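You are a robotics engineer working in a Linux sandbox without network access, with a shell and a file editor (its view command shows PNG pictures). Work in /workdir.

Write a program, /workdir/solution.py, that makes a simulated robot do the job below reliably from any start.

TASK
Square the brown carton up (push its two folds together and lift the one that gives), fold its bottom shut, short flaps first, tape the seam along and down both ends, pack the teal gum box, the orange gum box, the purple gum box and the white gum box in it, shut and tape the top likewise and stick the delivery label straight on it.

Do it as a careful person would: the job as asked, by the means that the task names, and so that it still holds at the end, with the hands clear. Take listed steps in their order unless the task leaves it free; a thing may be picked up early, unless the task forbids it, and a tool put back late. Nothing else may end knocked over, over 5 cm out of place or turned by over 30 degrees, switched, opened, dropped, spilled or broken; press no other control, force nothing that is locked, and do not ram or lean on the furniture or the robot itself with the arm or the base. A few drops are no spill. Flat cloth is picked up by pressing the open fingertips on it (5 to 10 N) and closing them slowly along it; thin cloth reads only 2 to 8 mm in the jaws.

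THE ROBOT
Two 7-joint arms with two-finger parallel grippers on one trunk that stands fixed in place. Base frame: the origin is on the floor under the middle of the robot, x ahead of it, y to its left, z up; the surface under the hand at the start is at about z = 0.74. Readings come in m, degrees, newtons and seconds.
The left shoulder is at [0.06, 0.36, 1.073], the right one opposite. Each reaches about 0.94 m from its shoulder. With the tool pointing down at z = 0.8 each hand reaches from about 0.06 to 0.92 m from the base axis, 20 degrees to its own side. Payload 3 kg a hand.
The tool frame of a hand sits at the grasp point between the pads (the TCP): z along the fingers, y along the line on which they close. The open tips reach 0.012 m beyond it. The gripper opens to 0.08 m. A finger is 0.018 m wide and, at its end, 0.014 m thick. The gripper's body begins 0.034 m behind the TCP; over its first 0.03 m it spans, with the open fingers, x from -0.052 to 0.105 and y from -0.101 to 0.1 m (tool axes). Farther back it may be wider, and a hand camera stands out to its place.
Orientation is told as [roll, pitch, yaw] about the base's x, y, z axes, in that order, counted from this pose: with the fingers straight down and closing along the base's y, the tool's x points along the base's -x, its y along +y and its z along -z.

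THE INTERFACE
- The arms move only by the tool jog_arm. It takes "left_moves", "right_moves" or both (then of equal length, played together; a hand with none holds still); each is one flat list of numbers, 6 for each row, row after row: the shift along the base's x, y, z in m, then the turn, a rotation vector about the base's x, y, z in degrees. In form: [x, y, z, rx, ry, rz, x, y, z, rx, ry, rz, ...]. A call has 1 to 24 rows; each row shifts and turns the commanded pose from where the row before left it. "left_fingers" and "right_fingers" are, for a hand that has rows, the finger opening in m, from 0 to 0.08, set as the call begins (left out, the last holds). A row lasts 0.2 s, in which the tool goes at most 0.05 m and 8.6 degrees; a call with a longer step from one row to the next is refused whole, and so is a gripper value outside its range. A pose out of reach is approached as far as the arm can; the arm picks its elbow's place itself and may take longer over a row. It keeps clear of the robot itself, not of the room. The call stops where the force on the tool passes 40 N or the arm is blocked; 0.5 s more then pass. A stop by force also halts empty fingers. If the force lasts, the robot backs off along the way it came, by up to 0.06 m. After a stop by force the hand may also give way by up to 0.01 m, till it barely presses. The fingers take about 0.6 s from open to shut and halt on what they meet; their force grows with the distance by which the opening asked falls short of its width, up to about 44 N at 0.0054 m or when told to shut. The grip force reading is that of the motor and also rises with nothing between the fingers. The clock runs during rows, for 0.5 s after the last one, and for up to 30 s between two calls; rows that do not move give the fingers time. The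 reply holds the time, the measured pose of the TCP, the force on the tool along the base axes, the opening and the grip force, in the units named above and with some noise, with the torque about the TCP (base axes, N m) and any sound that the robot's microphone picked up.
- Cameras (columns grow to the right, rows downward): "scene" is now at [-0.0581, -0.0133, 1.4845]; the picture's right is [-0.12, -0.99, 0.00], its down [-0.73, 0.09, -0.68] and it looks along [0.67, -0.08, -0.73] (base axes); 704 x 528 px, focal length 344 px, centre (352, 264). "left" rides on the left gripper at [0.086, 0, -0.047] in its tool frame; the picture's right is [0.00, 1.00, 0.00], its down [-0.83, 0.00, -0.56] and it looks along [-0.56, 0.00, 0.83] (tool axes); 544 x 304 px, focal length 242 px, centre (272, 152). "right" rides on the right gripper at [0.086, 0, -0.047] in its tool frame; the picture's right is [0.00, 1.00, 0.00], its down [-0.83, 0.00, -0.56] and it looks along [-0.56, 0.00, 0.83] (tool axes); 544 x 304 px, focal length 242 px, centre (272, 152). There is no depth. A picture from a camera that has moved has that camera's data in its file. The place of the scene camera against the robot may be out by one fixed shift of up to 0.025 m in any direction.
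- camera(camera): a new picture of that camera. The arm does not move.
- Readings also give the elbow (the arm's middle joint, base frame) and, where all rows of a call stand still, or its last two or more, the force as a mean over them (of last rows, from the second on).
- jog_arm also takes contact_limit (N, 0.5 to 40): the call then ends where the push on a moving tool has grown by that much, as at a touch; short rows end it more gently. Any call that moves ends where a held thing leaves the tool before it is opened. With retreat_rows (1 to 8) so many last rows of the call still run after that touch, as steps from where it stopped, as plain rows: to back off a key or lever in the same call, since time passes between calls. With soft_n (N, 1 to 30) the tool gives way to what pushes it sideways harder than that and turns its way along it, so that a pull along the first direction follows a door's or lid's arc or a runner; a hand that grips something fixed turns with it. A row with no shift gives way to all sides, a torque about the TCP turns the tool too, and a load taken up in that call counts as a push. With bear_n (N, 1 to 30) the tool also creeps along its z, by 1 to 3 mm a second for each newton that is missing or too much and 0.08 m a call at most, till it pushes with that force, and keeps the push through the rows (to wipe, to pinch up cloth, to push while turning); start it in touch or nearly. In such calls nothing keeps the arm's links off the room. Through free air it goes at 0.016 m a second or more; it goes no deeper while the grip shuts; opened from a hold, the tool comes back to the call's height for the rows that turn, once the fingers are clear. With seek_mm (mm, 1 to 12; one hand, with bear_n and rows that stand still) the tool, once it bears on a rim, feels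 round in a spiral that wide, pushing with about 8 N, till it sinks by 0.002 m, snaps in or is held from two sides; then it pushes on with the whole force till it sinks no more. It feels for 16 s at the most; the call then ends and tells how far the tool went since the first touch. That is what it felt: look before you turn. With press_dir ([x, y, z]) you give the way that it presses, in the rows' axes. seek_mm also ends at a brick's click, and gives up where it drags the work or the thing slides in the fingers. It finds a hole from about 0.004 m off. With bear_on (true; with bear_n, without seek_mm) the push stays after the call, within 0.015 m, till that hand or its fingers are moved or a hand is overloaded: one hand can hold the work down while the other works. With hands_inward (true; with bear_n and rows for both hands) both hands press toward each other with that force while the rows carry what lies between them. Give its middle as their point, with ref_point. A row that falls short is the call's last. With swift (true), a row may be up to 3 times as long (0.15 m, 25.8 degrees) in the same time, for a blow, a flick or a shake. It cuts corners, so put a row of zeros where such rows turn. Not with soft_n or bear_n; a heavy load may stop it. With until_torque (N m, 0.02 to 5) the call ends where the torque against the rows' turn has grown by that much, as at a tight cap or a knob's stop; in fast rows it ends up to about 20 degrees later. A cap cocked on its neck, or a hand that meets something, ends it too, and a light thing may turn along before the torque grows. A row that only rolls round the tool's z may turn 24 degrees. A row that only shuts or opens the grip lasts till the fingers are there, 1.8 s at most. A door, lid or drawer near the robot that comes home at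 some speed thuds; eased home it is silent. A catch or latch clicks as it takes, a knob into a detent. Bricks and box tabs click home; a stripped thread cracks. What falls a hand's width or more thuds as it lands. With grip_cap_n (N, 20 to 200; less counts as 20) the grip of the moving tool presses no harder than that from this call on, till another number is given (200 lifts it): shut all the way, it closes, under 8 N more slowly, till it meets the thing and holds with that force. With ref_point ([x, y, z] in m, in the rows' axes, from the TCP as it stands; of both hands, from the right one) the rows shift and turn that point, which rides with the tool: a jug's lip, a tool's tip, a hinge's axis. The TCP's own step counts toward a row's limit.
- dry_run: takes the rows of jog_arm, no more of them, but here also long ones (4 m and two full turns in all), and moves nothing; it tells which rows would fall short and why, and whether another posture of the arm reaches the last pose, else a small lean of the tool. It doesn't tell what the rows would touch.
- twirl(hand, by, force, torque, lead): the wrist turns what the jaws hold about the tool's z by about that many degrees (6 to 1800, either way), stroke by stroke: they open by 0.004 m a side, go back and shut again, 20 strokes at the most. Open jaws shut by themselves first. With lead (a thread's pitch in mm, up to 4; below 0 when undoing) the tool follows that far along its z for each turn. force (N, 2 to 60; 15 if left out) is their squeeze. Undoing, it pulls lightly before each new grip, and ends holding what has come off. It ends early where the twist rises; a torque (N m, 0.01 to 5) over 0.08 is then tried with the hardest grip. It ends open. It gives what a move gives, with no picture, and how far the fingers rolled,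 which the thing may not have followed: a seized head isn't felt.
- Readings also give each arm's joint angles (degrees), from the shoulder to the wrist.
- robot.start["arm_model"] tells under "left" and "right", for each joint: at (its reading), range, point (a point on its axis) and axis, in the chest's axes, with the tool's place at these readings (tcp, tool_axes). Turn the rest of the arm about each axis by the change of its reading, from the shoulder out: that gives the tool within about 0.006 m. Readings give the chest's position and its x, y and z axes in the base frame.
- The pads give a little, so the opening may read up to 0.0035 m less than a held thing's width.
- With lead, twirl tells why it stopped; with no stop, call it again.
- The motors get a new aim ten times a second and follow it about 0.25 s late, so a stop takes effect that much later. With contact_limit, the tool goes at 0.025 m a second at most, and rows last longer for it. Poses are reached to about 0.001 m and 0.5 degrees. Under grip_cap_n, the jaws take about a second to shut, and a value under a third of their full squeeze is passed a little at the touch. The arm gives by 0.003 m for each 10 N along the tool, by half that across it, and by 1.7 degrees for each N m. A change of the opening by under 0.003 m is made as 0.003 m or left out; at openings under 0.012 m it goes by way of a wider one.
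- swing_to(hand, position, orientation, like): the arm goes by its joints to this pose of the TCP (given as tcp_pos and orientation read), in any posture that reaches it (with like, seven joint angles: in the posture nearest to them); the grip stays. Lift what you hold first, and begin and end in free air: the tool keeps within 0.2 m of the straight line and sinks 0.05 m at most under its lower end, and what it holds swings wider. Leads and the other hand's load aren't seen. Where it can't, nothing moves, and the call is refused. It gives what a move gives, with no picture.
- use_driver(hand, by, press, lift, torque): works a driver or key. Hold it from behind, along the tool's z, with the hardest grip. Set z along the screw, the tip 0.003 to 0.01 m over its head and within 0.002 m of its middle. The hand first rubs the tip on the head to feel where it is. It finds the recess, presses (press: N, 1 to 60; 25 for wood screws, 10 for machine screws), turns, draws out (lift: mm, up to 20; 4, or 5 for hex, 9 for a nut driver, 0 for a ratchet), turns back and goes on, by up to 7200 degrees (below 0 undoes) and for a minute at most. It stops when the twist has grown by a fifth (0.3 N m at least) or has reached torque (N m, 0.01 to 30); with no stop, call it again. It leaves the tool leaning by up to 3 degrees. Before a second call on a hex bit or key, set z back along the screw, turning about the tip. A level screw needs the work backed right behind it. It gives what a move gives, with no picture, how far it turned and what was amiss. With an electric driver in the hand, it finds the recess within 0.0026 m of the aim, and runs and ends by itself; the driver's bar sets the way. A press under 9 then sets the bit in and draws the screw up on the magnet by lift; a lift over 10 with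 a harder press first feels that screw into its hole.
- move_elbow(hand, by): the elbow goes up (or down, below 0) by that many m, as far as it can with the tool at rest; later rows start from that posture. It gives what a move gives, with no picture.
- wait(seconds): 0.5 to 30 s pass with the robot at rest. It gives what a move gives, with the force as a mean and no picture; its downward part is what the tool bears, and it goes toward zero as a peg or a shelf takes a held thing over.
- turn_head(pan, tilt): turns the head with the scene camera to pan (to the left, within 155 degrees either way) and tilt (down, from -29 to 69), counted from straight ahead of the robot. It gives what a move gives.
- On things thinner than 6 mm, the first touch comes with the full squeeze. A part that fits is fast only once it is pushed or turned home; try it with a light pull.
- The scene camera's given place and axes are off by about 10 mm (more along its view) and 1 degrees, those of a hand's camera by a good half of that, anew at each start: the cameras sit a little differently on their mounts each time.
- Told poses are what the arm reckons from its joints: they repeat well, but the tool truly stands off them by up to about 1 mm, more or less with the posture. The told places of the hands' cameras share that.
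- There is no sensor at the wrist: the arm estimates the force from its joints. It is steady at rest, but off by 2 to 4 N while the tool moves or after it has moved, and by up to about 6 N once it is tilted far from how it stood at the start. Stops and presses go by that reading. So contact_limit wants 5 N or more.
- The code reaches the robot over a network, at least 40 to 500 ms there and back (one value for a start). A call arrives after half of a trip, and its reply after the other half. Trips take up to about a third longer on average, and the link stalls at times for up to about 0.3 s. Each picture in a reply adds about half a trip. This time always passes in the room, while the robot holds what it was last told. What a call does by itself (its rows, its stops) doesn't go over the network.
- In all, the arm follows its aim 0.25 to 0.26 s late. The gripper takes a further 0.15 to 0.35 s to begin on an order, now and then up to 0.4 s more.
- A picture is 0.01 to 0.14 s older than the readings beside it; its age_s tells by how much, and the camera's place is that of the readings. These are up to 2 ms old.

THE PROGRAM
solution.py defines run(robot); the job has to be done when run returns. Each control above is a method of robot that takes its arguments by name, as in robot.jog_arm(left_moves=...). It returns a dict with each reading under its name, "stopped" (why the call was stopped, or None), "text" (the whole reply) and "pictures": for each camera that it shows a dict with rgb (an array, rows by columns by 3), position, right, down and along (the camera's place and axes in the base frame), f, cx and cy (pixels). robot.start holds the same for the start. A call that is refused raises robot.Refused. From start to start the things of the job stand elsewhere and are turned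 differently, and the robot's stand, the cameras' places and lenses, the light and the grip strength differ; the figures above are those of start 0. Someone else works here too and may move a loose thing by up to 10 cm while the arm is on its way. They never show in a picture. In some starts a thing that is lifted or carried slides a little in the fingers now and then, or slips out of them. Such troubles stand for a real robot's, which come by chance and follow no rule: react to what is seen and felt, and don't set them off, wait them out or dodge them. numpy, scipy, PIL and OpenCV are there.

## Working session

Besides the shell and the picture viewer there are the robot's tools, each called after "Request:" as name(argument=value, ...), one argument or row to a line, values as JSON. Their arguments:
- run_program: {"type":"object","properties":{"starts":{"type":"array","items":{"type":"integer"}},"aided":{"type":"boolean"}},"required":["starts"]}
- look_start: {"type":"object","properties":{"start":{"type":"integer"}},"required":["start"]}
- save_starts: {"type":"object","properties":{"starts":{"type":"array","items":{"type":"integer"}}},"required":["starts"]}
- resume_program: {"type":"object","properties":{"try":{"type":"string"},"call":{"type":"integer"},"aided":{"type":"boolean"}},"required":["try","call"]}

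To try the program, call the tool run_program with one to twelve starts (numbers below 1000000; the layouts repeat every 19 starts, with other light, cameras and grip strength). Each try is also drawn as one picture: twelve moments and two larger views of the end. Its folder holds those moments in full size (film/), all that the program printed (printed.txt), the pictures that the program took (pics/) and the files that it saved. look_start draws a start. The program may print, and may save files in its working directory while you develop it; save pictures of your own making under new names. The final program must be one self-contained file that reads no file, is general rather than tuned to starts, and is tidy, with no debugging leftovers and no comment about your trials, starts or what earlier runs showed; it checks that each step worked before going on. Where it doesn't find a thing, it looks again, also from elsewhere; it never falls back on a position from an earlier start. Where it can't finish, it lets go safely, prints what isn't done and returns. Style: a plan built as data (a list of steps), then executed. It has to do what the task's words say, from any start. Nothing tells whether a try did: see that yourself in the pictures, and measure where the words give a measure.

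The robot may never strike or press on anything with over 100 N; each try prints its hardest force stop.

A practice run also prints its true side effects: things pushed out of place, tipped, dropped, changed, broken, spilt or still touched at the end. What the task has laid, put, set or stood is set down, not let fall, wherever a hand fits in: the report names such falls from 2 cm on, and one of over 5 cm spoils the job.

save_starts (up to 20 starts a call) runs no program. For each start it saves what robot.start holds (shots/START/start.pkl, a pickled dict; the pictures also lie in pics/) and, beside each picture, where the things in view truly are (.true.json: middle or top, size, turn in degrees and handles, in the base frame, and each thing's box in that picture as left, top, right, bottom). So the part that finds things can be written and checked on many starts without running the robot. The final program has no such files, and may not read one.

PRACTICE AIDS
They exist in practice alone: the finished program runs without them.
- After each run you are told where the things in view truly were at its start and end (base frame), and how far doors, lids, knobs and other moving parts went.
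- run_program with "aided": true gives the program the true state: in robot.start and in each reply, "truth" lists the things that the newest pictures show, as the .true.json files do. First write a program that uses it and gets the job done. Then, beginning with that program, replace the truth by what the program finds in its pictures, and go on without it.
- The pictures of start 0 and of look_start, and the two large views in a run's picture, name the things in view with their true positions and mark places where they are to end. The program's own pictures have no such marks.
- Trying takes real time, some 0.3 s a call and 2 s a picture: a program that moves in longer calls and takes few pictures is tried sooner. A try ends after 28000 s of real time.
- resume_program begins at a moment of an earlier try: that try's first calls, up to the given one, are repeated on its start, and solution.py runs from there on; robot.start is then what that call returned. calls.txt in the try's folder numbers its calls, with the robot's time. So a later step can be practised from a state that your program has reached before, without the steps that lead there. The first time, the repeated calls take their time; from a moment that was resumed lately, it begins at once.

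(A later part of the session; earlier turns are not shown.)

View /workdir/v/m0.png

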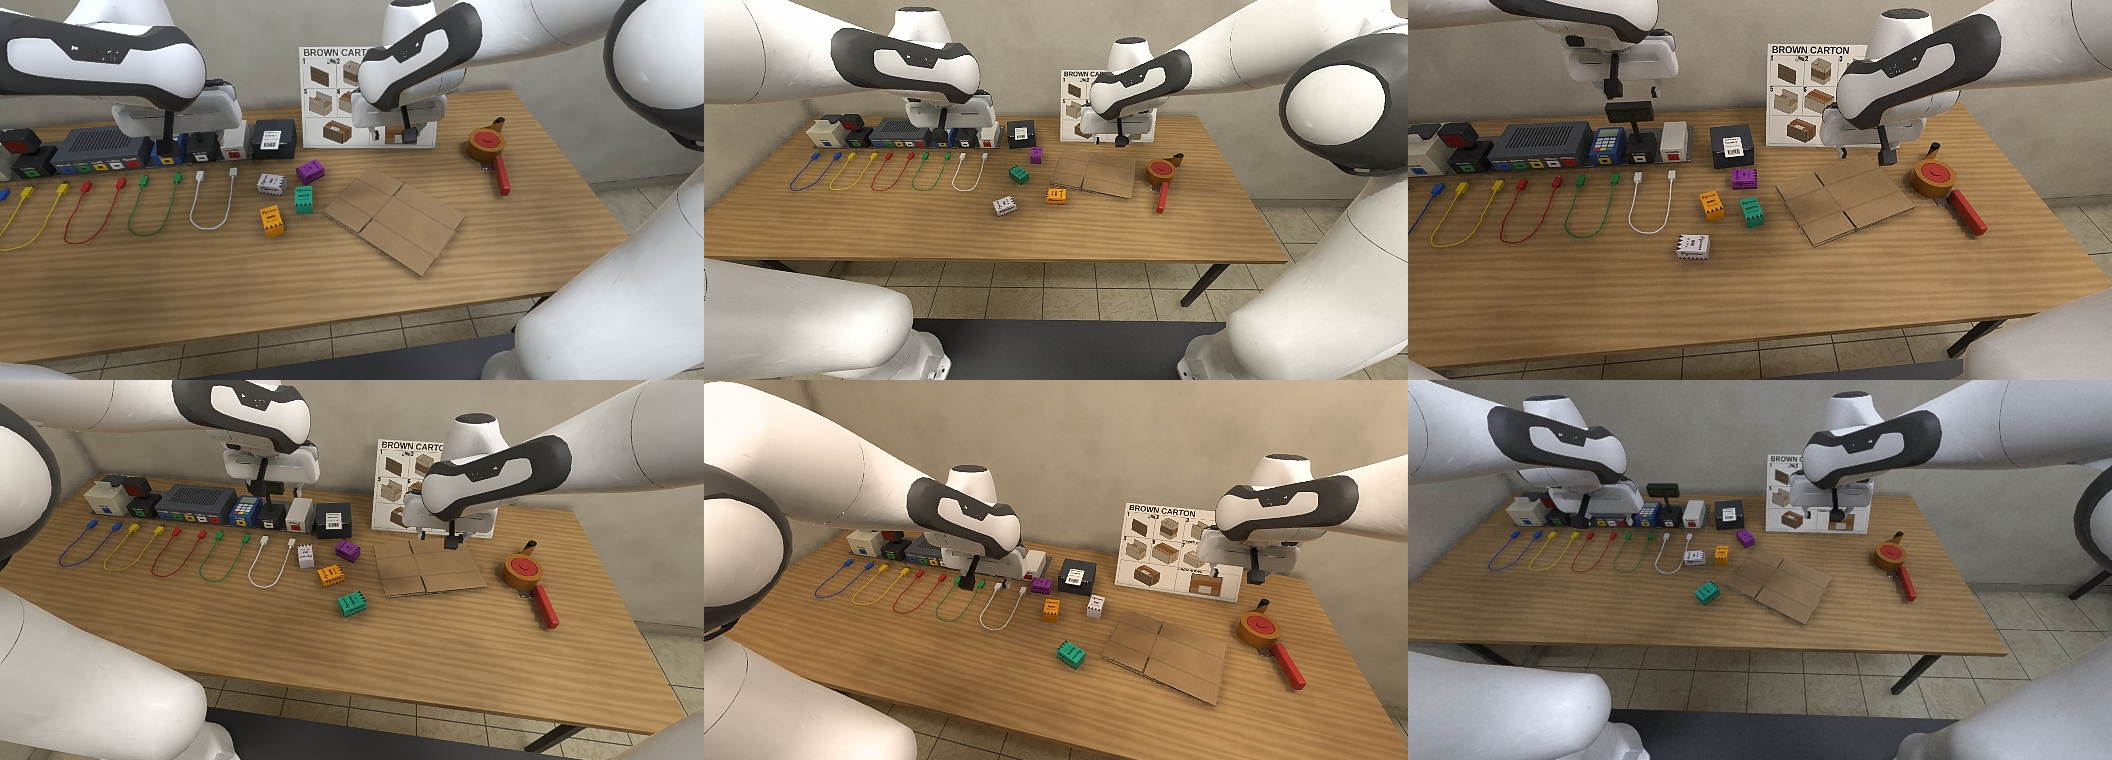

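View /workdir/v/m1.png

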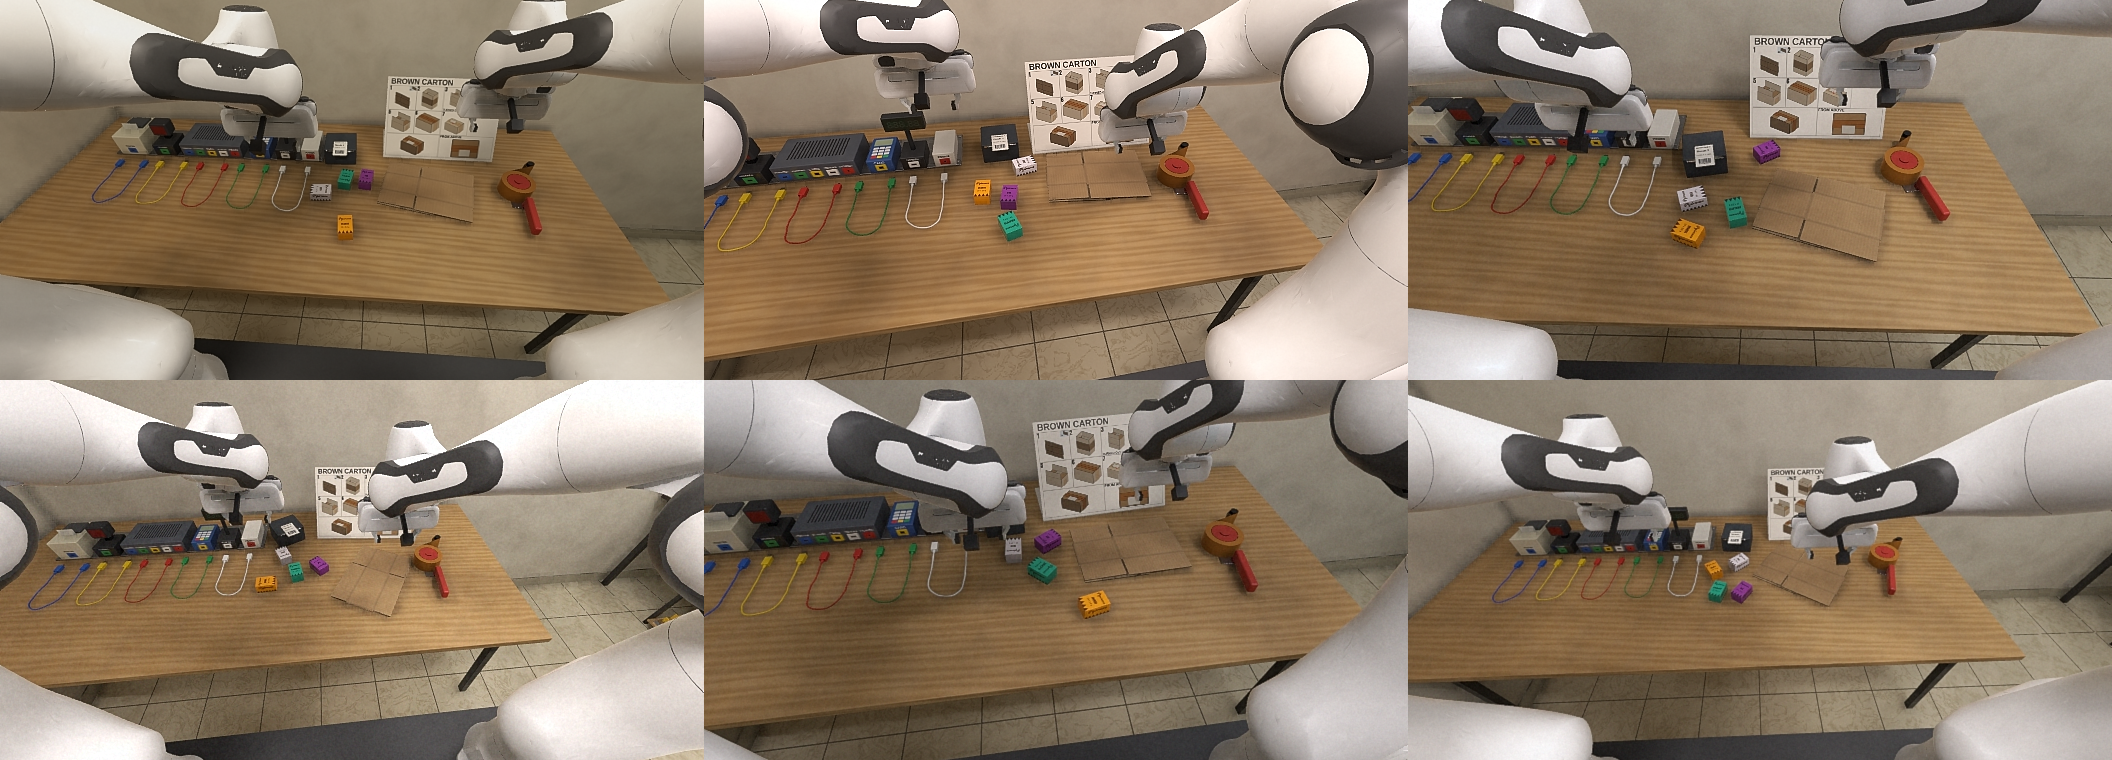

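View /workdir/v/m2.png

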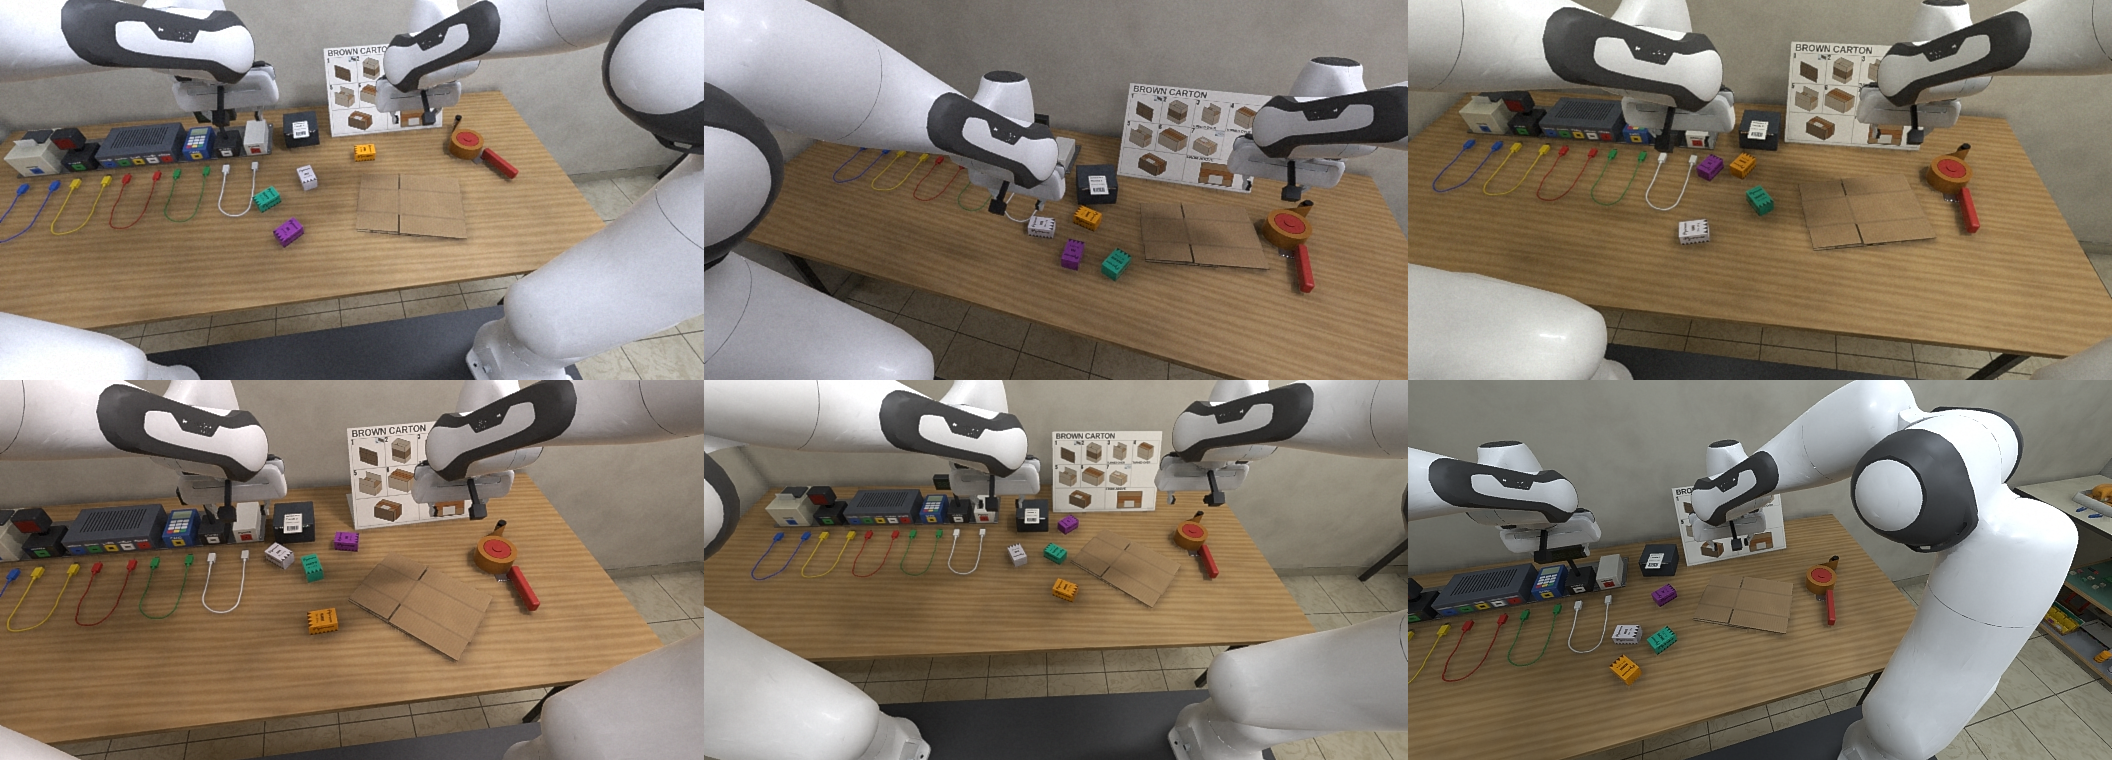

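```bash
mkdir -p /workdir/dev && cd /workdir/dev && cat > base.py <<'EOF'
import numpy as np, cv2, json, pickle
from scipy.spatial.transform import Rotation as Rot
R0 = np.diag([-1.0, 1.0, -1.0])
def A(*a): return np.array(a, float)
def rpy(r, p, y): return Rot.from_euler('xyz', [r, p, y], degrees=True).as_matrix() @ R0
def to_rpy(R): return Rot.from_matrix(R @ R0.T).as_euler('xyz', degrees=True)
def rot(axis, deg):
    axis = np.array(axis, float); return Rot.from_rotvec(axis / np.linalg.norm(axis) * np.radians(deg)).as_matrix()
def unit(v): v = np.array(v, float); return v / np.linalg.norm(v)
def frame(z, x):
    z = unit(z); x = unit(np.array(x, float) - z * np.dot(x, z)); return np.column_stack([x, np.cross(z, x), z])
np.set_printoptions(precision=4, suppress=True, linewidth=160)
class Bot:
    def __init__(s, robot):
        s.r = robot; s.last = robot.start; s.n = 0
    def pose(s, h):
        return np.array(s.last[h + '_tcp_pos']), rpy(*s.last[h + '_orientation'])
    def rows(s, h, pts, step=0.04, turn=7.5):
        p, R = s.pose(h); segs = []
        for q, Q in pts:
            q = p if q is None else np.array(q, float); Q = R if Q is None else Q
            rv = Rot.from_matrix(Q @ R.T).as_rotvec(degrees=True)
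            n = max(1, int(np.ceil(max(np.linalg.norm(q - p) / step, np.linalg.norm(rv) / turn))))
            segs.append((np.r_[q - p, rv], n)); p, R = q, Q
        return segs
    def go(s, left=None, right=None, step=0.04, turn=7.5, lf=None, rf=None, hold=0, **kw):
        segs = {h: s.rows(h, pts if isinstance(pts, list) else [pts], step, turn) for h, pts in (('left', left), ('right', right)) if pts is not None}
        out = {h: [] for h in segs}
        for i in range(max(len(v) for v in segs.values())):
            n = max(v[i][1] for v in segs.values() if i < len(v))
            for h, v in segs.items():
                out[h] += [v[i][0] / n if i < len(v) else np.zeros(6)] * n
        for h in out: out[h] += [np.zeros(6)] * hold
        N = len(next(iter(out.values())))
        for k in range(0, N, 24):
            a = {h + '_moves': [float(x) for x in np.ravel(v[k:k + 24])] for h, v in out.items()}
            if lf is not None: a['left_fingers'] = lf
            if rf is not None: a['right_fingers'] = rf
            s.last = s.r.jog_arm(**a, **kw)
            if s.last['stopped']:
                print('STOPPED', s.last['stopped']); break
        return s.last
    def show(s, tag=''):
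        L = s.last
        print(tag, 't=%.1f' % L['time'], *['| %s p=%s o=%s F=%s w=%.4f g=%.0f' % (h[0], L[h + '_tcp_pos'], L[h + '_orientation'], L[h + '_contact_force'], L[h + '_opening'], L[h + '_grasp_force']) for h in ('left', 'right')], [l for l in L['text'].split('\n') if 'sound' in l.lower() or 'short' in l.lower()] or '')
    def pic(s, cam, name=None):
        r = s.r.camera(camera=cam); P = r['pictures'][cam]
        s.truth = r.get('truth')
        if name: pickle.dump((P, s.truth), open(name + '.pkl', 'wb')); cv2.imwrite(name + '.png', P['rgb'][..., ::-1])
        return P
def cam_pose(eye, target, up=(0, 0, 1), flip=False):
    """tool pose that puts the hand camera at eye looking at target; image down is towards up (natural pose)"""
    al = unit(np.array(target, float) - eye); dn = unit(np.array(up, float) - al * np.dot(up, al))
    if flip: dn = -dn
    C = np.column_stack([np.cross(dn, al), dn, al])
    T = np.column_stack([[0, 1, 0], [-0.8272, 0, -0.5619], [-0.5619, 0, 0.8272]])
    R = Rot.from_matrix(C @ T.T).as_matrix()
    return np.array(eye, float) - R @ A(0.086, 0, -0.047), R
EOF
cat > e1.py <<'EOF'
def run(robot):
    b = Bot(robot)
    print(robot.start.get('truth'))
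    r = b.go(right=(A(0.5,-0.25,1.0), None))
    print(r['text']); print(r.keys()); print(r['pictures'].keys())
    b.go(right=cam_pose(A(0.52,-0.27,0.93), A(0.80,-0.27,0.85)))
    b.show(); b.pic('right','card')
    b.go(right=cam_pose(A(0.60,-0.2,0.93), A(0.80,-0.2,0.89)))
    b.show(); b.pic('right','card1')
    b.go(right=cam_pose(A(0.60,-0.34,0.93), A(0.80,-0.34,0.89)))
    b.show(); b.pic('right','card2')
    b.go(right=cam_pose(A(0.60,-0.34,0.87), A(0.80,-0.34,0.80)))
    b.show(); b.pic('right','card3')
    b.go(right=cam_pose(A(0.60,-0.2,0.87), A(0.80,-0.2,0.80)))
    b.show(); b.pic('right','card4')
    b.go(right=(A(0.5,-0.3,1.0), rpy(0,0,0)))
    b.go(right=cam_pose(A(0.50,-0.2,1.0), A(0.50,-0.2,0.74), up=(1,0,0)))
    b.show(); b.pic('right','carton')
    b.go(right=cam_pose(A(0.62,-0.52,1.0), A(0.62,-0.52,0.74), up=(0,1,0)))
    b.show(); b.pic('right','gun')
    print(b.truth)
    b.go(right=cam_pose(A(0.70,-0.52,0.92), A(0.70,-0.52,0.74), up=(0,1,0)))
    b.show(); b.pic('right','gun1')
    b.go(right=cam_pose(A(0.66,-0.70,0.92), A(0.66,-0.52,0.76), up=(0,0,1)))
    b.show(); b.pic('right','gun2')
    b.go(right=(A(0.6,-0.5,1.0), rpy(0,0,0)))
    b.go(right=cam_pose(A(0.62,-0.36,0.92), A(0.66,-0.52,0.76), up=(0,0,1)))
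    b.show(); b.pic('right','gun3')
    b.go(left=cam_pose(A(0.62,0.11,0.95), A(0.76,0.11,0.81), up=(0,0,1)))
    b.show(); b.pic('left','label')
    print(b.truth)
    b.go(left=cam_pose(A(0.58,0.11,0.86), A(0.76,0.11,0.81), up=(0,0,1)))
    b.show(); b.pic('left','label1')
EOF
cat base.py e1.py > ../solution.py
```

```text
(no output)
```

Request:
run_program(
  starts=[0],
  aided=true,
)

```text
start 0: the program ran to its end; ended at 39 s after 27 calls; force stops 0; side effects: none; picture: runs/002_start0/film.png
truly, at the start (base frame, m): brown carton middle [0.54, -0.164, 0.742], turned -136.0 degrees; teal gum box middle [0.566, 0.025, 0.758], turned -92.0 degrees; brown carton inside top [0.511, -0.134, 0.806], turned -136.0 degrees; orange gum box middle [0.506, 0.109, 0.758], turned -76.0 degrees; purple gum box middle [0.671, 0.003, 0.758], turned -151.0 degrees; white gum box middle [0.635, 0.112, 0.758], turned -17.0 degrees; delivery label middle [0.764, 0.11, 0.815], turned -96.0 degrees; brown carton left top flap middle [0.617, -0.195, 0.748], turned to 0.0 degrees (shut 90.0, open 0.0); brown carton left wall middle [0.564, -0.141, 0.748], turned to 2.0 degrees (shut 90.0, open 0.0); brown carton front top flap middle [0.596, -0.221, 0.742], turned to 0.0 degrees (shut 90.0, open 0.0); brown carton back wall middle [0.451, -0.251, 0.75], turned to 178.0 degrees (shut 90.0, open 0.0); brown carton back top flap middle [0.507, -0.308, 0.75], turned to 0.0 degrees (shut 90.0, open 0.0); brown carton left bottom flap middle [0.51, -0.087, 0.748], turned to 0.0 degrees (shut 90.0, open 0.0); brown carton front bottom flap middle [0.484, -0.107, 0.742], turned to 0.0 degrees (shut 90.0, open 0.0); brown carton back bottom flap middle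 [0.395, -0.194, 0.75], turned to 0.0 degrees (shut 90.0, open 0.0); white lead middle [0.591, 0.28, 0.743]
truly, at the end (base frame, m): teal gum box middle [0.566, 0.025, 0.758], turned -92.0 degrees; brown carton inside top [0.511, -0.134, 0.806], turned -136.0 degrees; orange gum box middle [0.506, 0.109, 0.758], turned -76.0 degrees; purple gum box middle [0.671, 0.003, 0.758], turned -151.0 degrees; white gum box middle [0.635, 0.112, 0.758], turned -17.0 degrees; delivery label middle [0.764, 0.11, 0.815], turned -96.0 degrees; red tape gun middle [0.663, -0.54, 0.769], turned -13.0 degrees; label feeder middle [0.807, 0.105, 0.777], turned -96.0 degrees; white plug middle [0.709, 0.232, 0.746], turned -90.0 degrees; white lead middle [0.591, 0.28, 0.743]; brown carton back top flap middle [0.507, -0.308, 0.75], turned to 0.0 degrees (shut 90.0, open 0.0); brown carton left bottom flap middle [0.51, -0.087, 0.748], turned to 0.0 degrees (shut 90.0, open 0.0); brown carton left top flap middle [0.617, -0.195, 0.748], turned to 0.0 degrees (shut 90.0, open 0.0); brown carton left wall middle [0.564, -0.141, 0.748], turned to 2.0 degrees (shut 90.0, open 0.0); brown carton back wall middle [0.451, -0.251, 0.75], turned to 178.0 degrees (shut 90.0, open 0.0); brown carton front bottom flap middle [0.484, -0.107, 0.742], turned to 0.0 degrees (shut 90.0, open 0.0)
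truly, parts that move: brown carton left top flap turns from 90 (shut) to 0 (open) degrees: 0 at the start, 0 to 0 on the way, 0 at the end; brown carton left wall turns from 90 (shut) to 0 (open) degrees: 2 at the start, 2 to 2 on the way, 2 at the end; brown carton front top flap turns from 90 (shut) to 0 (open) degrees: 0 at the start, 0 to 0 on the way, 0 at the end; brown carton back wall turns from 90 (shut) to 0 (open) degrees: 178 at the start, 178 to 178 on the way, 178 at the end; brown carton back top flap turns from 90 (shut) to 0 (open) degrees: 0 at the start, 0 to 0 on the way, 0 at the end; brown carton left bottom flap turns from 90 (shut) to 0 (open) degrees: 0 at the start, 0 to 0 on the way, 0 at the end; brown carton front bottom flap turns from 90 (shut) to 0 (open) degrees: 0 at the start, 0 to 0 on the way, 0 at the end; brown carton back bottom flap turns from 90 (shut) to 0 (open) degrees: 0 at the start, 0 to 0 on the way, 0 at the end
58], 'size': [0.045, 0.07, 0.036], 'yaw': -76.0, 'tilt': 0, 'foot_top_z': [0.74, 0.776]}, {'name': 'purple gum box', 'centre': [0.671, 0.003, 0.758], 'size': [0.045, 0.07, 0.036], 'yaw': -151.0, 'tilt': 0, 'foot_top_z': [0.74, 0.776]}, {'name': 'white gum box', 'centre': [0.635, 0.112, 0.758], 'size': [0.045, 0.07, 0.036], 'yaw': -17.0, 'tilt': 0, 'foot_top_z': [0.74, 0.776]}, {'name': 'delivery label', 'centre': [0.764, 0.11, 0.815], 'size': [0.05, 0.08, 0.0], 'yaw': -96.0, 'tilt': 0, 'foot_top_z': [0.815, 0.816]}, {'name': 'red tape gun', 'centre': [0.663, -0.54, 0.769], 'size': [0.307, 0.125, 0.058], 'yaw': -13.0, 'tilt': 0, 'foot_top_z': [0.74, 0.798], 'handles': [[0.568, -0.535, 0.769]]}, {'name': 'label feeder', 'centre': [0.807, 0.105, 0.777], 'size': [0.12, 0.118, 0.075], 'yaw': -96.0, 'tilt': 0, 'foot_top_z':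 [0.74, 0.815]}, {'name': 'white plug', 'centre': [0.709, 0.232, 0.746], 'size': [0.019, 0.013, 0.051], 'yaw': -90.0, 'tilt': 90, 'foot_top_z': [0.74, 0.753]}, {'name': 'brown carton back top flap', 'centre': [0.507, -0.308, 0.75], 'handles': [[0.524, -0.325, 0.75]], 'moves': 'turns', 'axis': [0.71, 0.7, 0.0], 'pivot': [0.485, -0.286, 0.75], 'now': 0.0, 'shut_open': [90.0, 0.0]}, {'name': 'white lead', 'centre': [0.591, 0.28, 0.743], 'corners': [[0.533, 0.314, 0.742], [0.526, 0.246, 0.742], [0.686, 0.232, 0.746], [0.686, 0.328, 0.746]], 'top_z': 0.746}, {'name': 'white plug', 'centre': [0.709, 0.328, 0.746], 'size': [0.019, 0.013, 0.051], 'yaw': -90.0, 'tilt': 90, 'foot_top_z': [0.74, 0.753]}, {'name': 'brown carton left top flap', 'centre': [0.617, -0.195, 0.748], 'handles': [[0.633, -0.212, 0.748]], 'moves': 'turns', 'axis': [0.71, 0.7, -0.03], 'pivot': [0.595, -0.172, 0.748], 'now': 0.0, 'shut_open': [90.0, 0.0]}, {'name': 'brown carton back wall', 'centre': [0.451, -0.251, 0.75], 'moves': 'turns', 'axis': [-0.7, 0.71, 0.0], 'pivot': [0.383, -0.318, 0.748], 'now': 178.0, 'shut_open': [90.0, 0.0]}, {'name': 'brown carton left bottom flap', 'centre': [0.51, -0.087, 0.748], 'handles': [[0.48, -0.084, 0.749]], 'moves': 'turns', 'axis': [-0.71, -0.7, 0.03], 'pivot': [0.533, -0.109, 0.748], 'now': 0.0, 'shut_open': [90.0, 0.0]}, {'name': 'green plug', 'centre': [0.709, 0.392, 0.746], 'size': [0.019, 0.013, 0.051], 'yaw': -90.0, 'tilt': 90, 'foot_top_z': [0.74, 0.753]}]
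 t=38.6 | l p=[0.6767, 0.1103, 0.8789] o=[0.2, -40.3, -0.2] F=[-0.8, -0.4, -1.4] w=0.0799 g=0 | r p=[0.642, -0.451, 0.8919] o=[-0.1, -11.6, -75.6] F=[0.2, 0.3, -0.9] w=0.0799 g=0
```

```bash
cd /workdir; ls runs/002_start0 runs/002_start0/*/ | head -80; cut -c1-600 runs/002_start0/printed.txt | grep -v "^\[{" | head -60; cat runs/002_start0/calls.txt | cut -c1-200 | head -10
cat > dev/mont.py <<'EOF'
import sys, cv2, numpy as np
def mont(files, out, cols=2, scale=1.0, flip=False):
    ims=[]
    for f in files:
        im=cv2.imread(f)
        if im is None: print('missing',f); continue
        if flip and im.shape[0]==304: im=im[::-1,::-1].copy()
        im=cv2.resize(im,None,fx=scale,fy=scale,interpolation=cv2.INTER_CUBIC if scale>1 else cv2.INTER_AREA)
        cv2.putText(im,f.split('/')[-1][:-4],(3,12),0,0.45,(0,255,255),1)
        ims.append(im)
    h=max(i.shape[0] for i in ims); w=max(i.shape[1] for i in ims)
    rows=(len(ims)+cols-1)//cols
    W=np.zeros((rows*h,cols*w,3),np.uint8)
    for k,i in enumerate(ims): W[k//cols*h:k//cols*h+i.shape[0],k%cols*w:k%cols*w+i.shape[1]]=i
    cv2.imwrite(out,W)
if __name__=='__main__':
    mont(sys.argv[4:], '/workdir/v/m.png', int(sys.argv[1]), float(sys.argv[2]), sys.argv[3]=='1')
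EOF

```

```text
runs/002_start0:
calls.txt
card.pkl
card.png
card1.pkl
card1.png
card2.pkl
card2.png
card3.pkl
card3.png
card4.pkl
card4.png
carton.pkl
carton.png
film
film.png
gun.pkl
gun.png
gun1.pkl
gun1.png
gun2.pkl
gun2.png
gun3.pkl
gun3.png
label.pkl
label.png
label1.pkl
label1.png
pics
printed.txt
solution.py

runs/002_start0/film/:
00_0s.png
01_5s.png
02_5s.png
03_11s.png
04_17s.png
05_17s.png
06_22s.png
07_22s.png
08_29s.png
09_36s.png
10_36s.png
11_39s.png

runs/002_start0/pics/:
000_left.json
000_left.png
000_right.json
000_right.png
000_scene.json
000_scene.png
003_right.json
003_right.png
006_right.json
006_right.png
008_right.json
008_right.png
010_right.json
010_right.png
013_right.json
013_right.png
017_right.json
017_right.png
019_right.json
019_right.png
022_right.json
022_right.png
024_right.json
024_right.png
028_right.json
028_right.png
031_left.json
031_left.png
033_left.json
033_left.png
time: 1.1
left_tcp_pos: [0.4861, 0.2042, 1.0555]
left_orientation: [0.0, 0.1, 0.1]
left_contact_force: [0.2, -0.3, -0.6]
left_wrist_torque: [0.12, 0.04, 0.14]
left_opening: 0.0799
left_grasp_force: 0.0
left_joint angles: [11.6, -15.3, 8.2, 137.6, 2.6, 57.5, 18.2]
left_elbow: [0.053, 0.349, 1.3991]
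right_tcp_pos: [0.5005, -0.25, 0.9996]
right_orientation: [0.1, -0.1, 0.0]
right_contact_force: [-0.5, 0.7, -0.3]
right_wrist_torque: [-0.12, 0.0, -0.11]
right_opening: 0.0799
right_grasp_force: 0.0
right_joint angles: [11.0, -10.7, 3.0, 142.1, 0.9, 48.4, 13.3]
right_elbow: [0.0809, -0.3519, 1.3989]
right joints allow a turn about the tool's z of: [110.0, -230.0]
chest position: [0.0005, 0.0002, 1.0731]
chest axes: [[1.0, 0.0, -0.0004], [0.0, 1.0, -0.0002], [0.0004, 0.0002, 1.0]]
head pan, tilt: [-7.2, 47.2]
dict_keys(['stopped', 'text', 'time', 'left_tcp_pos', 'left_orientation', 'left_contact_force', 'left_wrist_torque', 'left_opening', 'left_grasp_force', 'left_joint angles', 'left_elbow', 'right_tcp_pos', 'right_orientation', 'right_contact_force', 'right_wrist_torque', 'right_opening', 'right_grasp_force', 'right_joint angles', 'right_elbow', "right joints allow a turn about the tool's z of", 'chest position', 'chest axes', 'head pan, tilt', 'truth', 'pictures'])
dict_keys([])
 t=3.5 | l p=[0.4861, 0.2043, 1.056] o=[0.0, 0.0, 0.1] F=[0.2, -0.2, -0.1] w=0.0799 g=0 | r p=[0.6163, -0.2706, 0.9502] o=[0.0, -40.0, 0.2] F=[0.8, 2.0, -1.0] w=0.0799 g=0 
 t=5.3 | l p=[0.4858, 0.2041, 1.056] o=[0.0, 0.0, 0.1] F=[0.2, -0.7, 0.2] w=0.0799 g=0 | r p=[0.6937, -0.2001, 0.9563] o=[-0.4, -44.2, -0.3] F=[0.9, 2.1, -1.4] w=0.0799 g=0 
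 t=7.4 | l p=[0.4859, 0.2034, 1.0556] o=[0.0, 0.0, 0.1] F=[1.3, -0.2, -1.4] w=0.0799 g=0 | r p=[0.6947, -0.3408, 0.9569] o=[0.3, -44.6, -0.1] F=[1.3, 2.9, -1.4] w=0.0799 g=0 
 t=9.1 | l p=[0.4857, 0.2042, 1.0558] o=[0.0, 0.0, 0.1] F=[2.0, 0.5, 0.1] w=0.0799 g=0 | r p=[0.6962, -0.3387, 0.8837] o=[-0.2, -36.6, 0.3] F=[0.5, 1.4, -1.0] w=0.0799 g=0 
 t=11.1 | l p=[0.4856, 0.204, 1.0559] o=[0.0, 0.0, 0.1] F=[0.5, -2.0, 0.5] w=0.0799 g=0 | r p=[0.6976, -0.2004, 0.8835] o=[0.3, -36.6, -0.2] F=[0.7, 1.1, -0.9] w=0.0799 g=0 
 t=16.9 | l p=[0.4857, 0.204, 1.0558] o=[0.0, 0.0, 0.1] F=[0.2, 0.6, 0.9] w=0.0799 g=0 | r p=[0.5442, -0.2007, 0.9128] o=[0.0, 34.4, -0.1] F=[-1.1, -1.0, 0.6] w=0.0799 g=0 
 t=20.6 | l p=[0.4857, 0.2041, 1.0558] o=[0.0, 0.0, 0.1] F=[0.2, -0.5, -0.7] w=0.0799 g=0 | r p=[0.6196, -0.4747, 0.913] o=[0.0, 34.2, 90.1] F=[-1.0, 0.1, 0.2] w=0.0799 g=0 
 t=22.4 | l p=[0.4854, 0.2041, 1.0559] o=[0.0, 0.0, 0.1] F=[0.7, -0.9, 0.3] w=0.0799 g=0 | r p=[0.6997, -0.4758, 0.833] o=[0.3, 34.2, 90.0] F=[-0.4, 0.0, -0.3] w=0.0799 g=0 
 t=25.6 | l p=[0.4855, 0.2041, 1.0557] o=[0.0, 0.0, 0.1] F=[0.0, -1.1, 0.0] w=0.0799 g=0 | r p=[0.6606, -0.6041, 0.8941] o=[-0.4, -14.1, 90.0] F=[-0.9, 0.1, 0.9] w=0.0799 g=0 
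 t=32.3 | l p=[0.4855, 0.2041, 1.0557] o=[0.0, 0.0, 0.1] F=[-1.2, -2.0, 0.9] w=0.0799 g=0 | r p=[0.642, -0.4506, 0.892] o=[-0.1, -11.7, -75.8] F=[-0.9, 0.9, -1.4] w=0.0799 g=0 
 t=35.8 | l p=[0.7141, 0.1104, 0.9199] o=[0.2, -10.6, 0.2] F=[0.9, 0.1, 0.3] w=0.0799 g=0 | r p=[0.642, -0.4508, 0.892] o=[-0.1, -11.6, -75.6] F=[0.2, 0.4, -0.3] w=0.0799 g=0 
 t=38.6 | l p=[0.6767, 0.1103, 0.8789] o=[0.2, -40.3, -0.2] F=[-0.8, -0.4, -1.4] w=0.0799 g=0 | r p=[0.642, -0.451, 0.8919] o=[-0.1, -11.6, -75.6] F=[0.2, 0.3, -0.9] w=0.0799 g=0 
1 1.1 s jog_arm
2 3.5 s jog_arm
3 3.8 s camera
4 5.3 s jog_arm
5 5.5 s camera
6 7.4 s jog_arm
7 7.6 s camera
8 9.1 s jog_arm
9 9.4 s camera
10 11.1 s jog_arm
```

```bash
cd /workdir/runs/002_start0; python3 ../../dev/mont.py 2 1.5 1 card1.png card2.png card4.png card3.png; cp ../../v/m.png ../../v/a.png; python3 ../../dev/mont.py 2 1.5 1 gun.png gun1.png gun2.png gun3.png;  cp ../../v/m.png ../../v/b.png; python3 ../../dev/mont.py 2 1.5 1 carton.png card.png label.png label1.png
```

```text
(no output)
```

View /workdir/v/a.png

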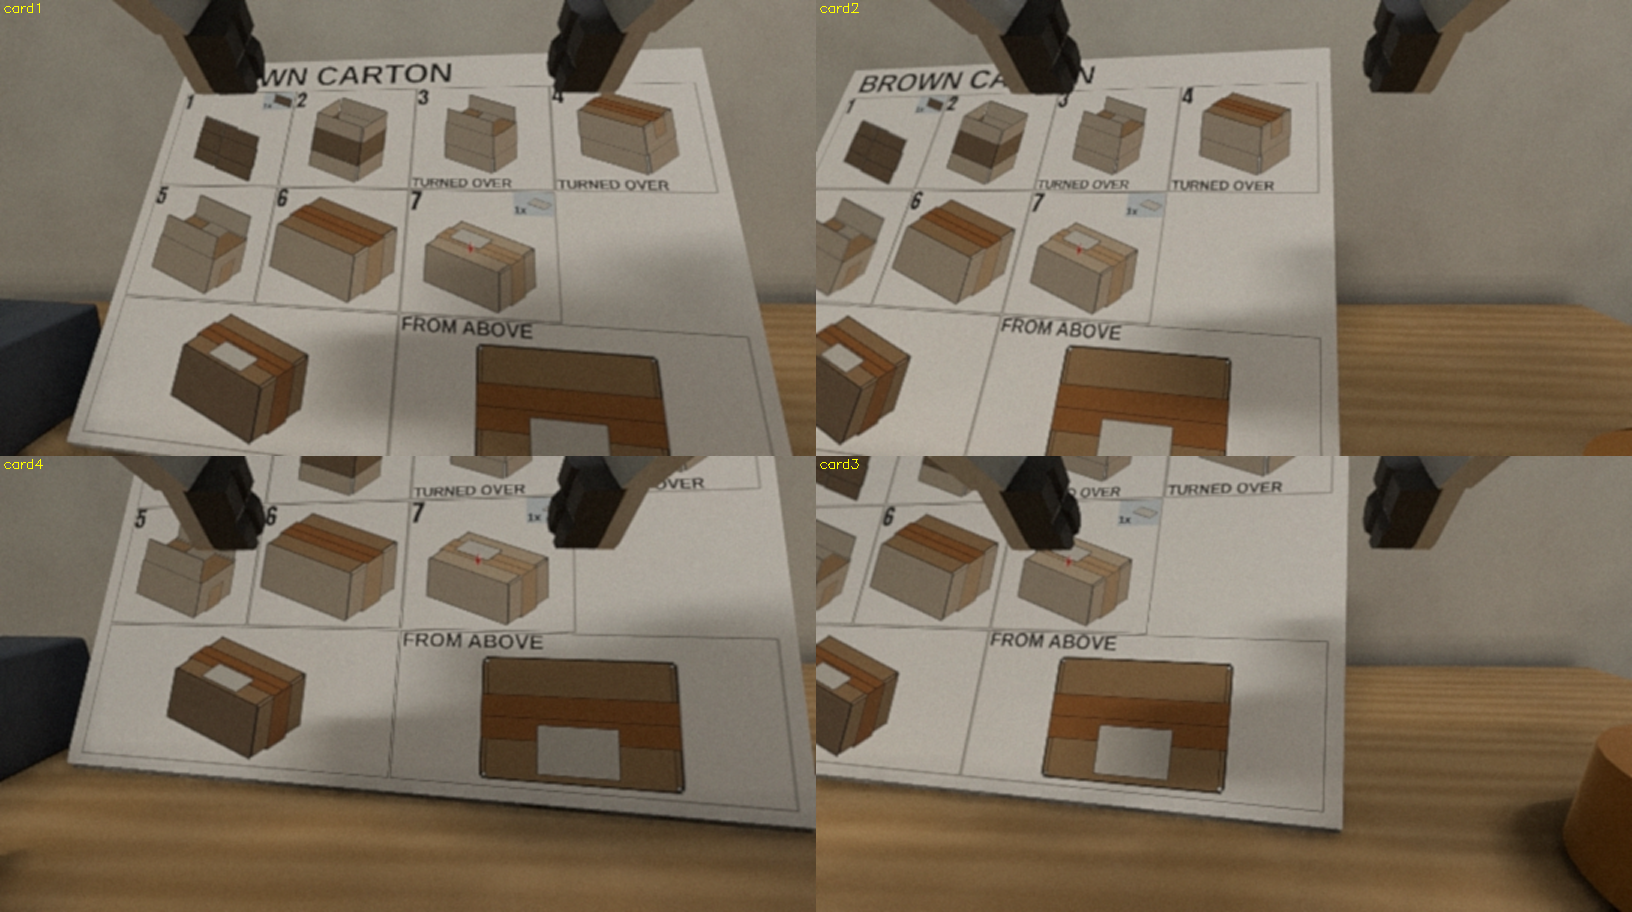

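View /workdir/v/b.png

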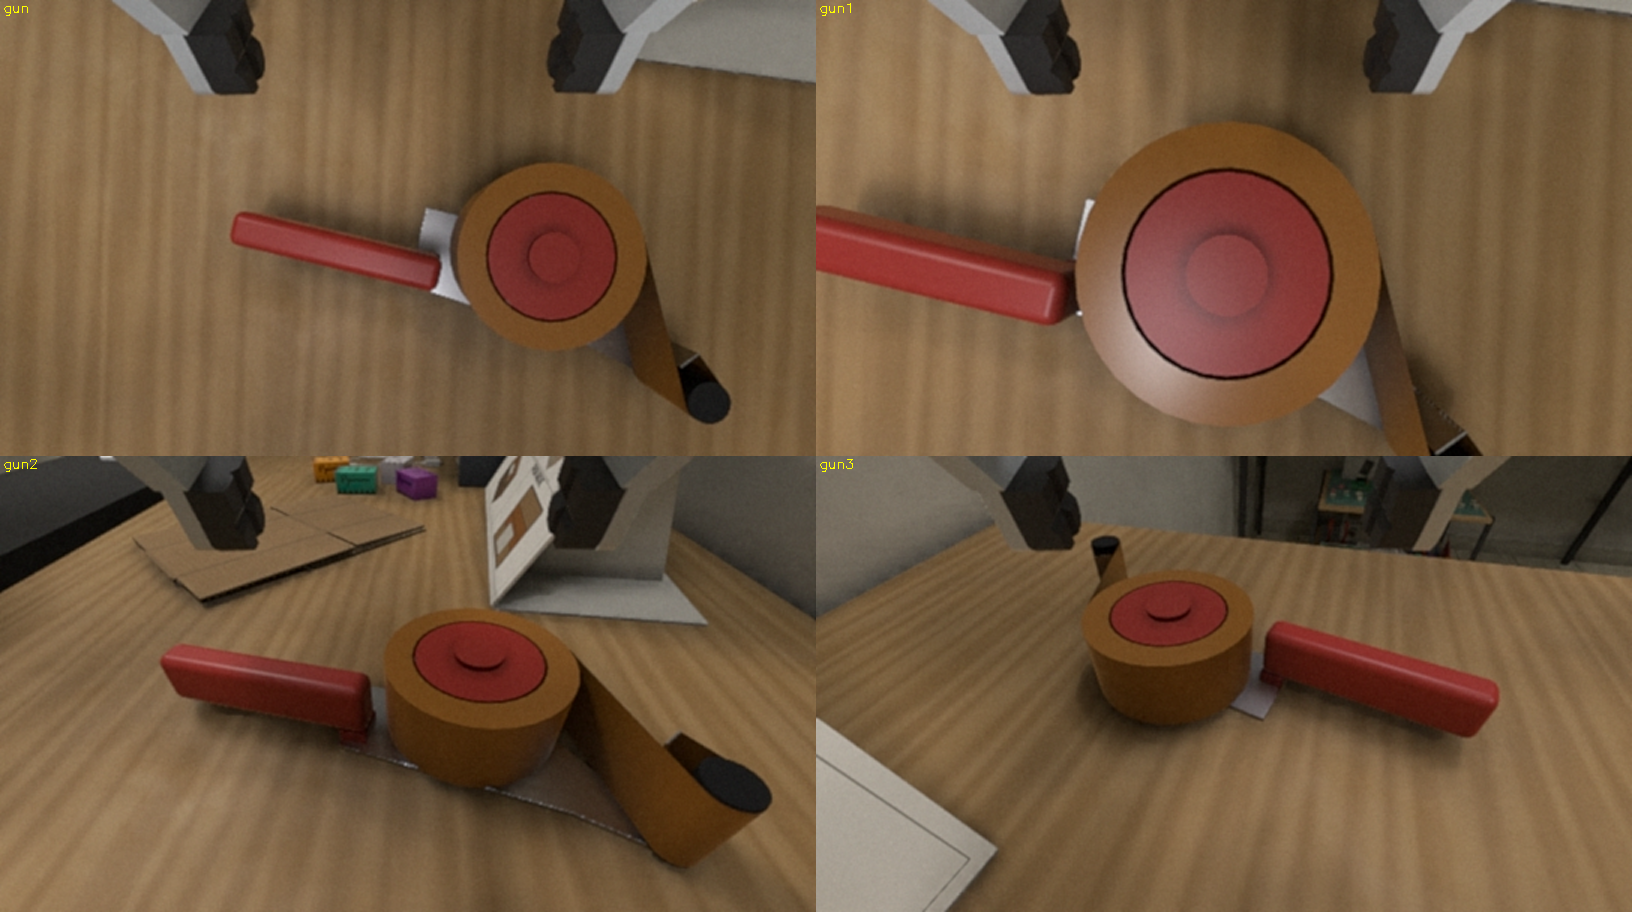

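View /workdir/v/m.png

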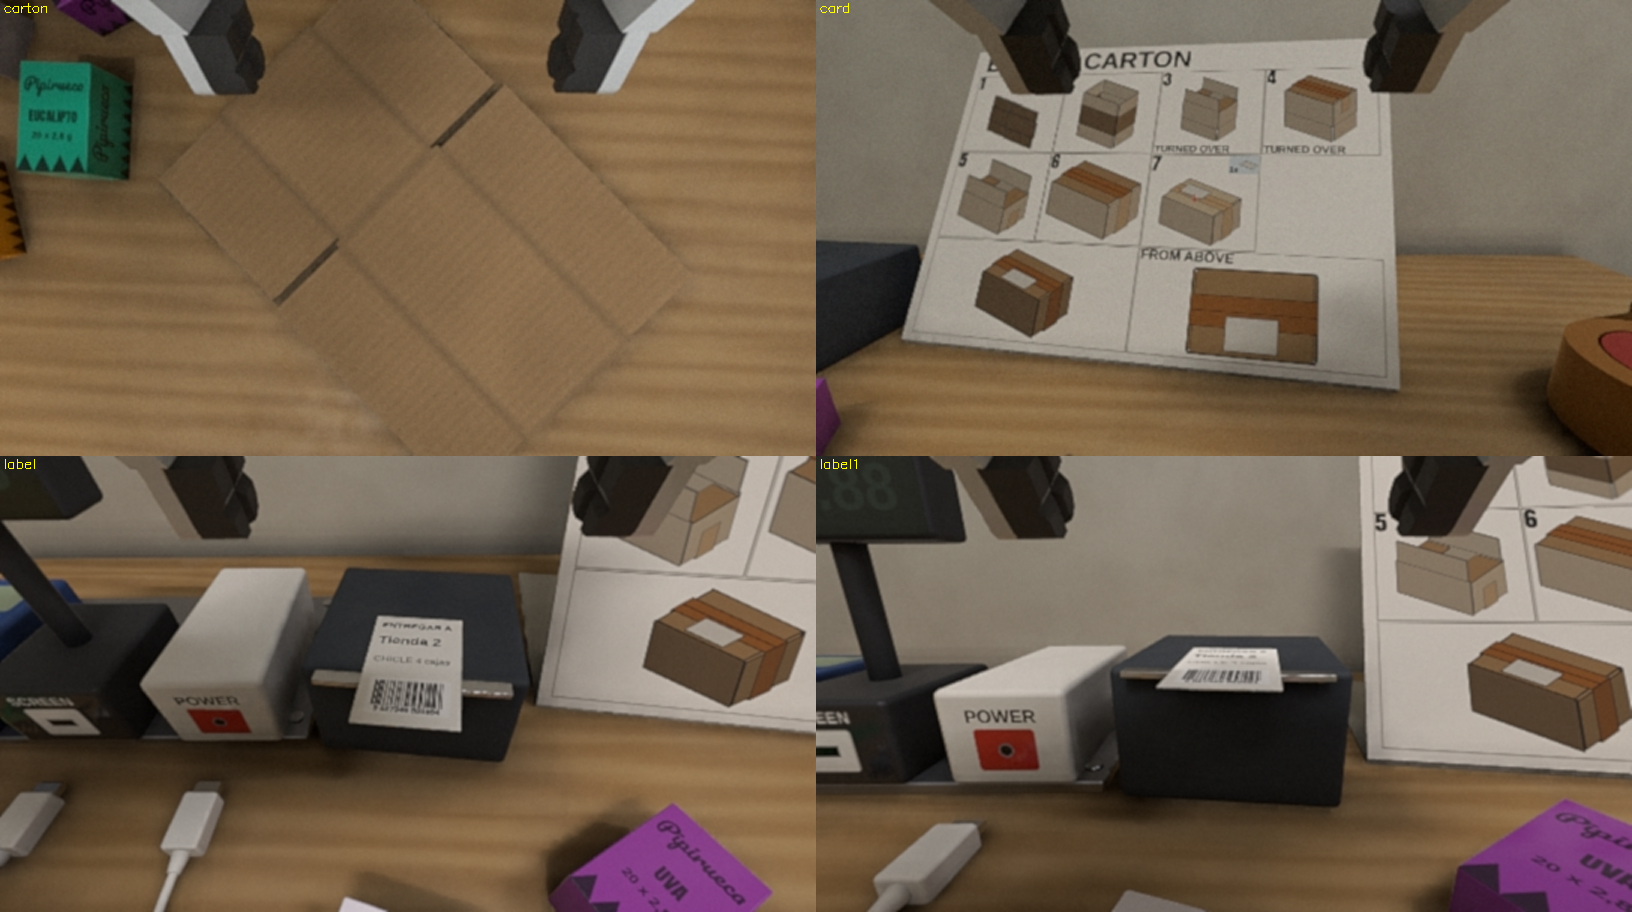

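```bash
cd /workdir/dev && cat >> base.py <<'EOF'
Z = A(0, 0, 1)
def truth(b, cams=('scene',), name=None, quiet=False):
    T = {}
    for c in cams:
        b.pic(c, name and name + '_' + c)
        for t in b.truth or []: T[t['name']] = t
    if not quiet:
        s = []
        for n, t in T.items():
            if 'carton' in n:
                n = n.replace('brown carton', '').strip() or 'C'
                n = ''.join(w[0] for w in n.split())
                s.append('%s=%s' % (n, t['now']) if 'now' in t else '%s%s yaw %s tilt %s' % (n, t.get('centre', t.get('top')), t.get('yaw'), t.get('tilt')))
        print('   T', name or '', ' '.join(sorted(s)))
    return T
EOF
cat > e2.py <<'EOF'
def run(robot):
    b = Bot(robot)
    T = {t['name']: t for t in robot.start['truth']}
    c = A(*T['brown carton']['centre']); c[2] = 0.74; yaw = np.radians(T['brown carton']['yaw'])
    ex = A(np.cos(yaw), np.sin(yaw), 0); ey = np.cross(Z, ex)
    t = np.radians(15)
    RL = frame(-Z*np.cos(t) + ex*np.sin(t), -ex); RR = frame(-Z*np.cos(t) - ex*np.sin(t), ex)
    def L(x, z): return (c + ex*x + Z*z - RL @ A(-0.009, 0, 0.012), RL)
    def Rr(x, z): return (c + ex*x + Z*z - RR @ A(-0.009, 0, 0.012), RR)
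    b.go(left=L(-0.115, 0.15), right=Rr(0.24, 0.15), lf=0.05, rf=0.05); b.show()
    b.go(left=L(-0.115, 0.02), right=Rr(0.24, 0.02)); b.show()
    b.go(left=L(-0.115, -0.01), contact_limit=6); b.show('touch')
    b.go(right=Rr(0.24, -0.01), contact_limit=6); b.show('touch')
    b.go(left=L(-0.115, 0.006), right=Rr(0.24, 0.006)); b.show()
    truth(b, ('left','right','scene'), 'a')
    b.go(left=L(-0.100, 0.006), right=Rr(0.225, 0.006), step=0.005); b.show()
    for x in (0.222, 0.219, 0.216, 0.213, 0.21):
        b.go(right=Rr(x, 0.006), step=0.003); b.show('x=%.3f' % x)
        truth(b, ('right',), 'b%d' % (x*1000))
    for th in (30, 40, 50, 60, 70, 80, 90):
        a = np.radians(th)
        b.go(right=Rr(0.10 + 0.125*np.cos(a), 0.125*np.sin(a) - 0.02), step=0.005); b.show('th=%d' % th)
        truth(b, ('scene',), 'c%d' % th)
    b.go(right=Rr(0.2, 0.15), step=0.01); b.show()
    truth(b, ('scene',), 'd')
    robot.wait(seconds=10)
    truth(b, ('scene','right'), 'e')
EOF
cat base.py e2.py > ../solution.py
```

```text
(no output)
```

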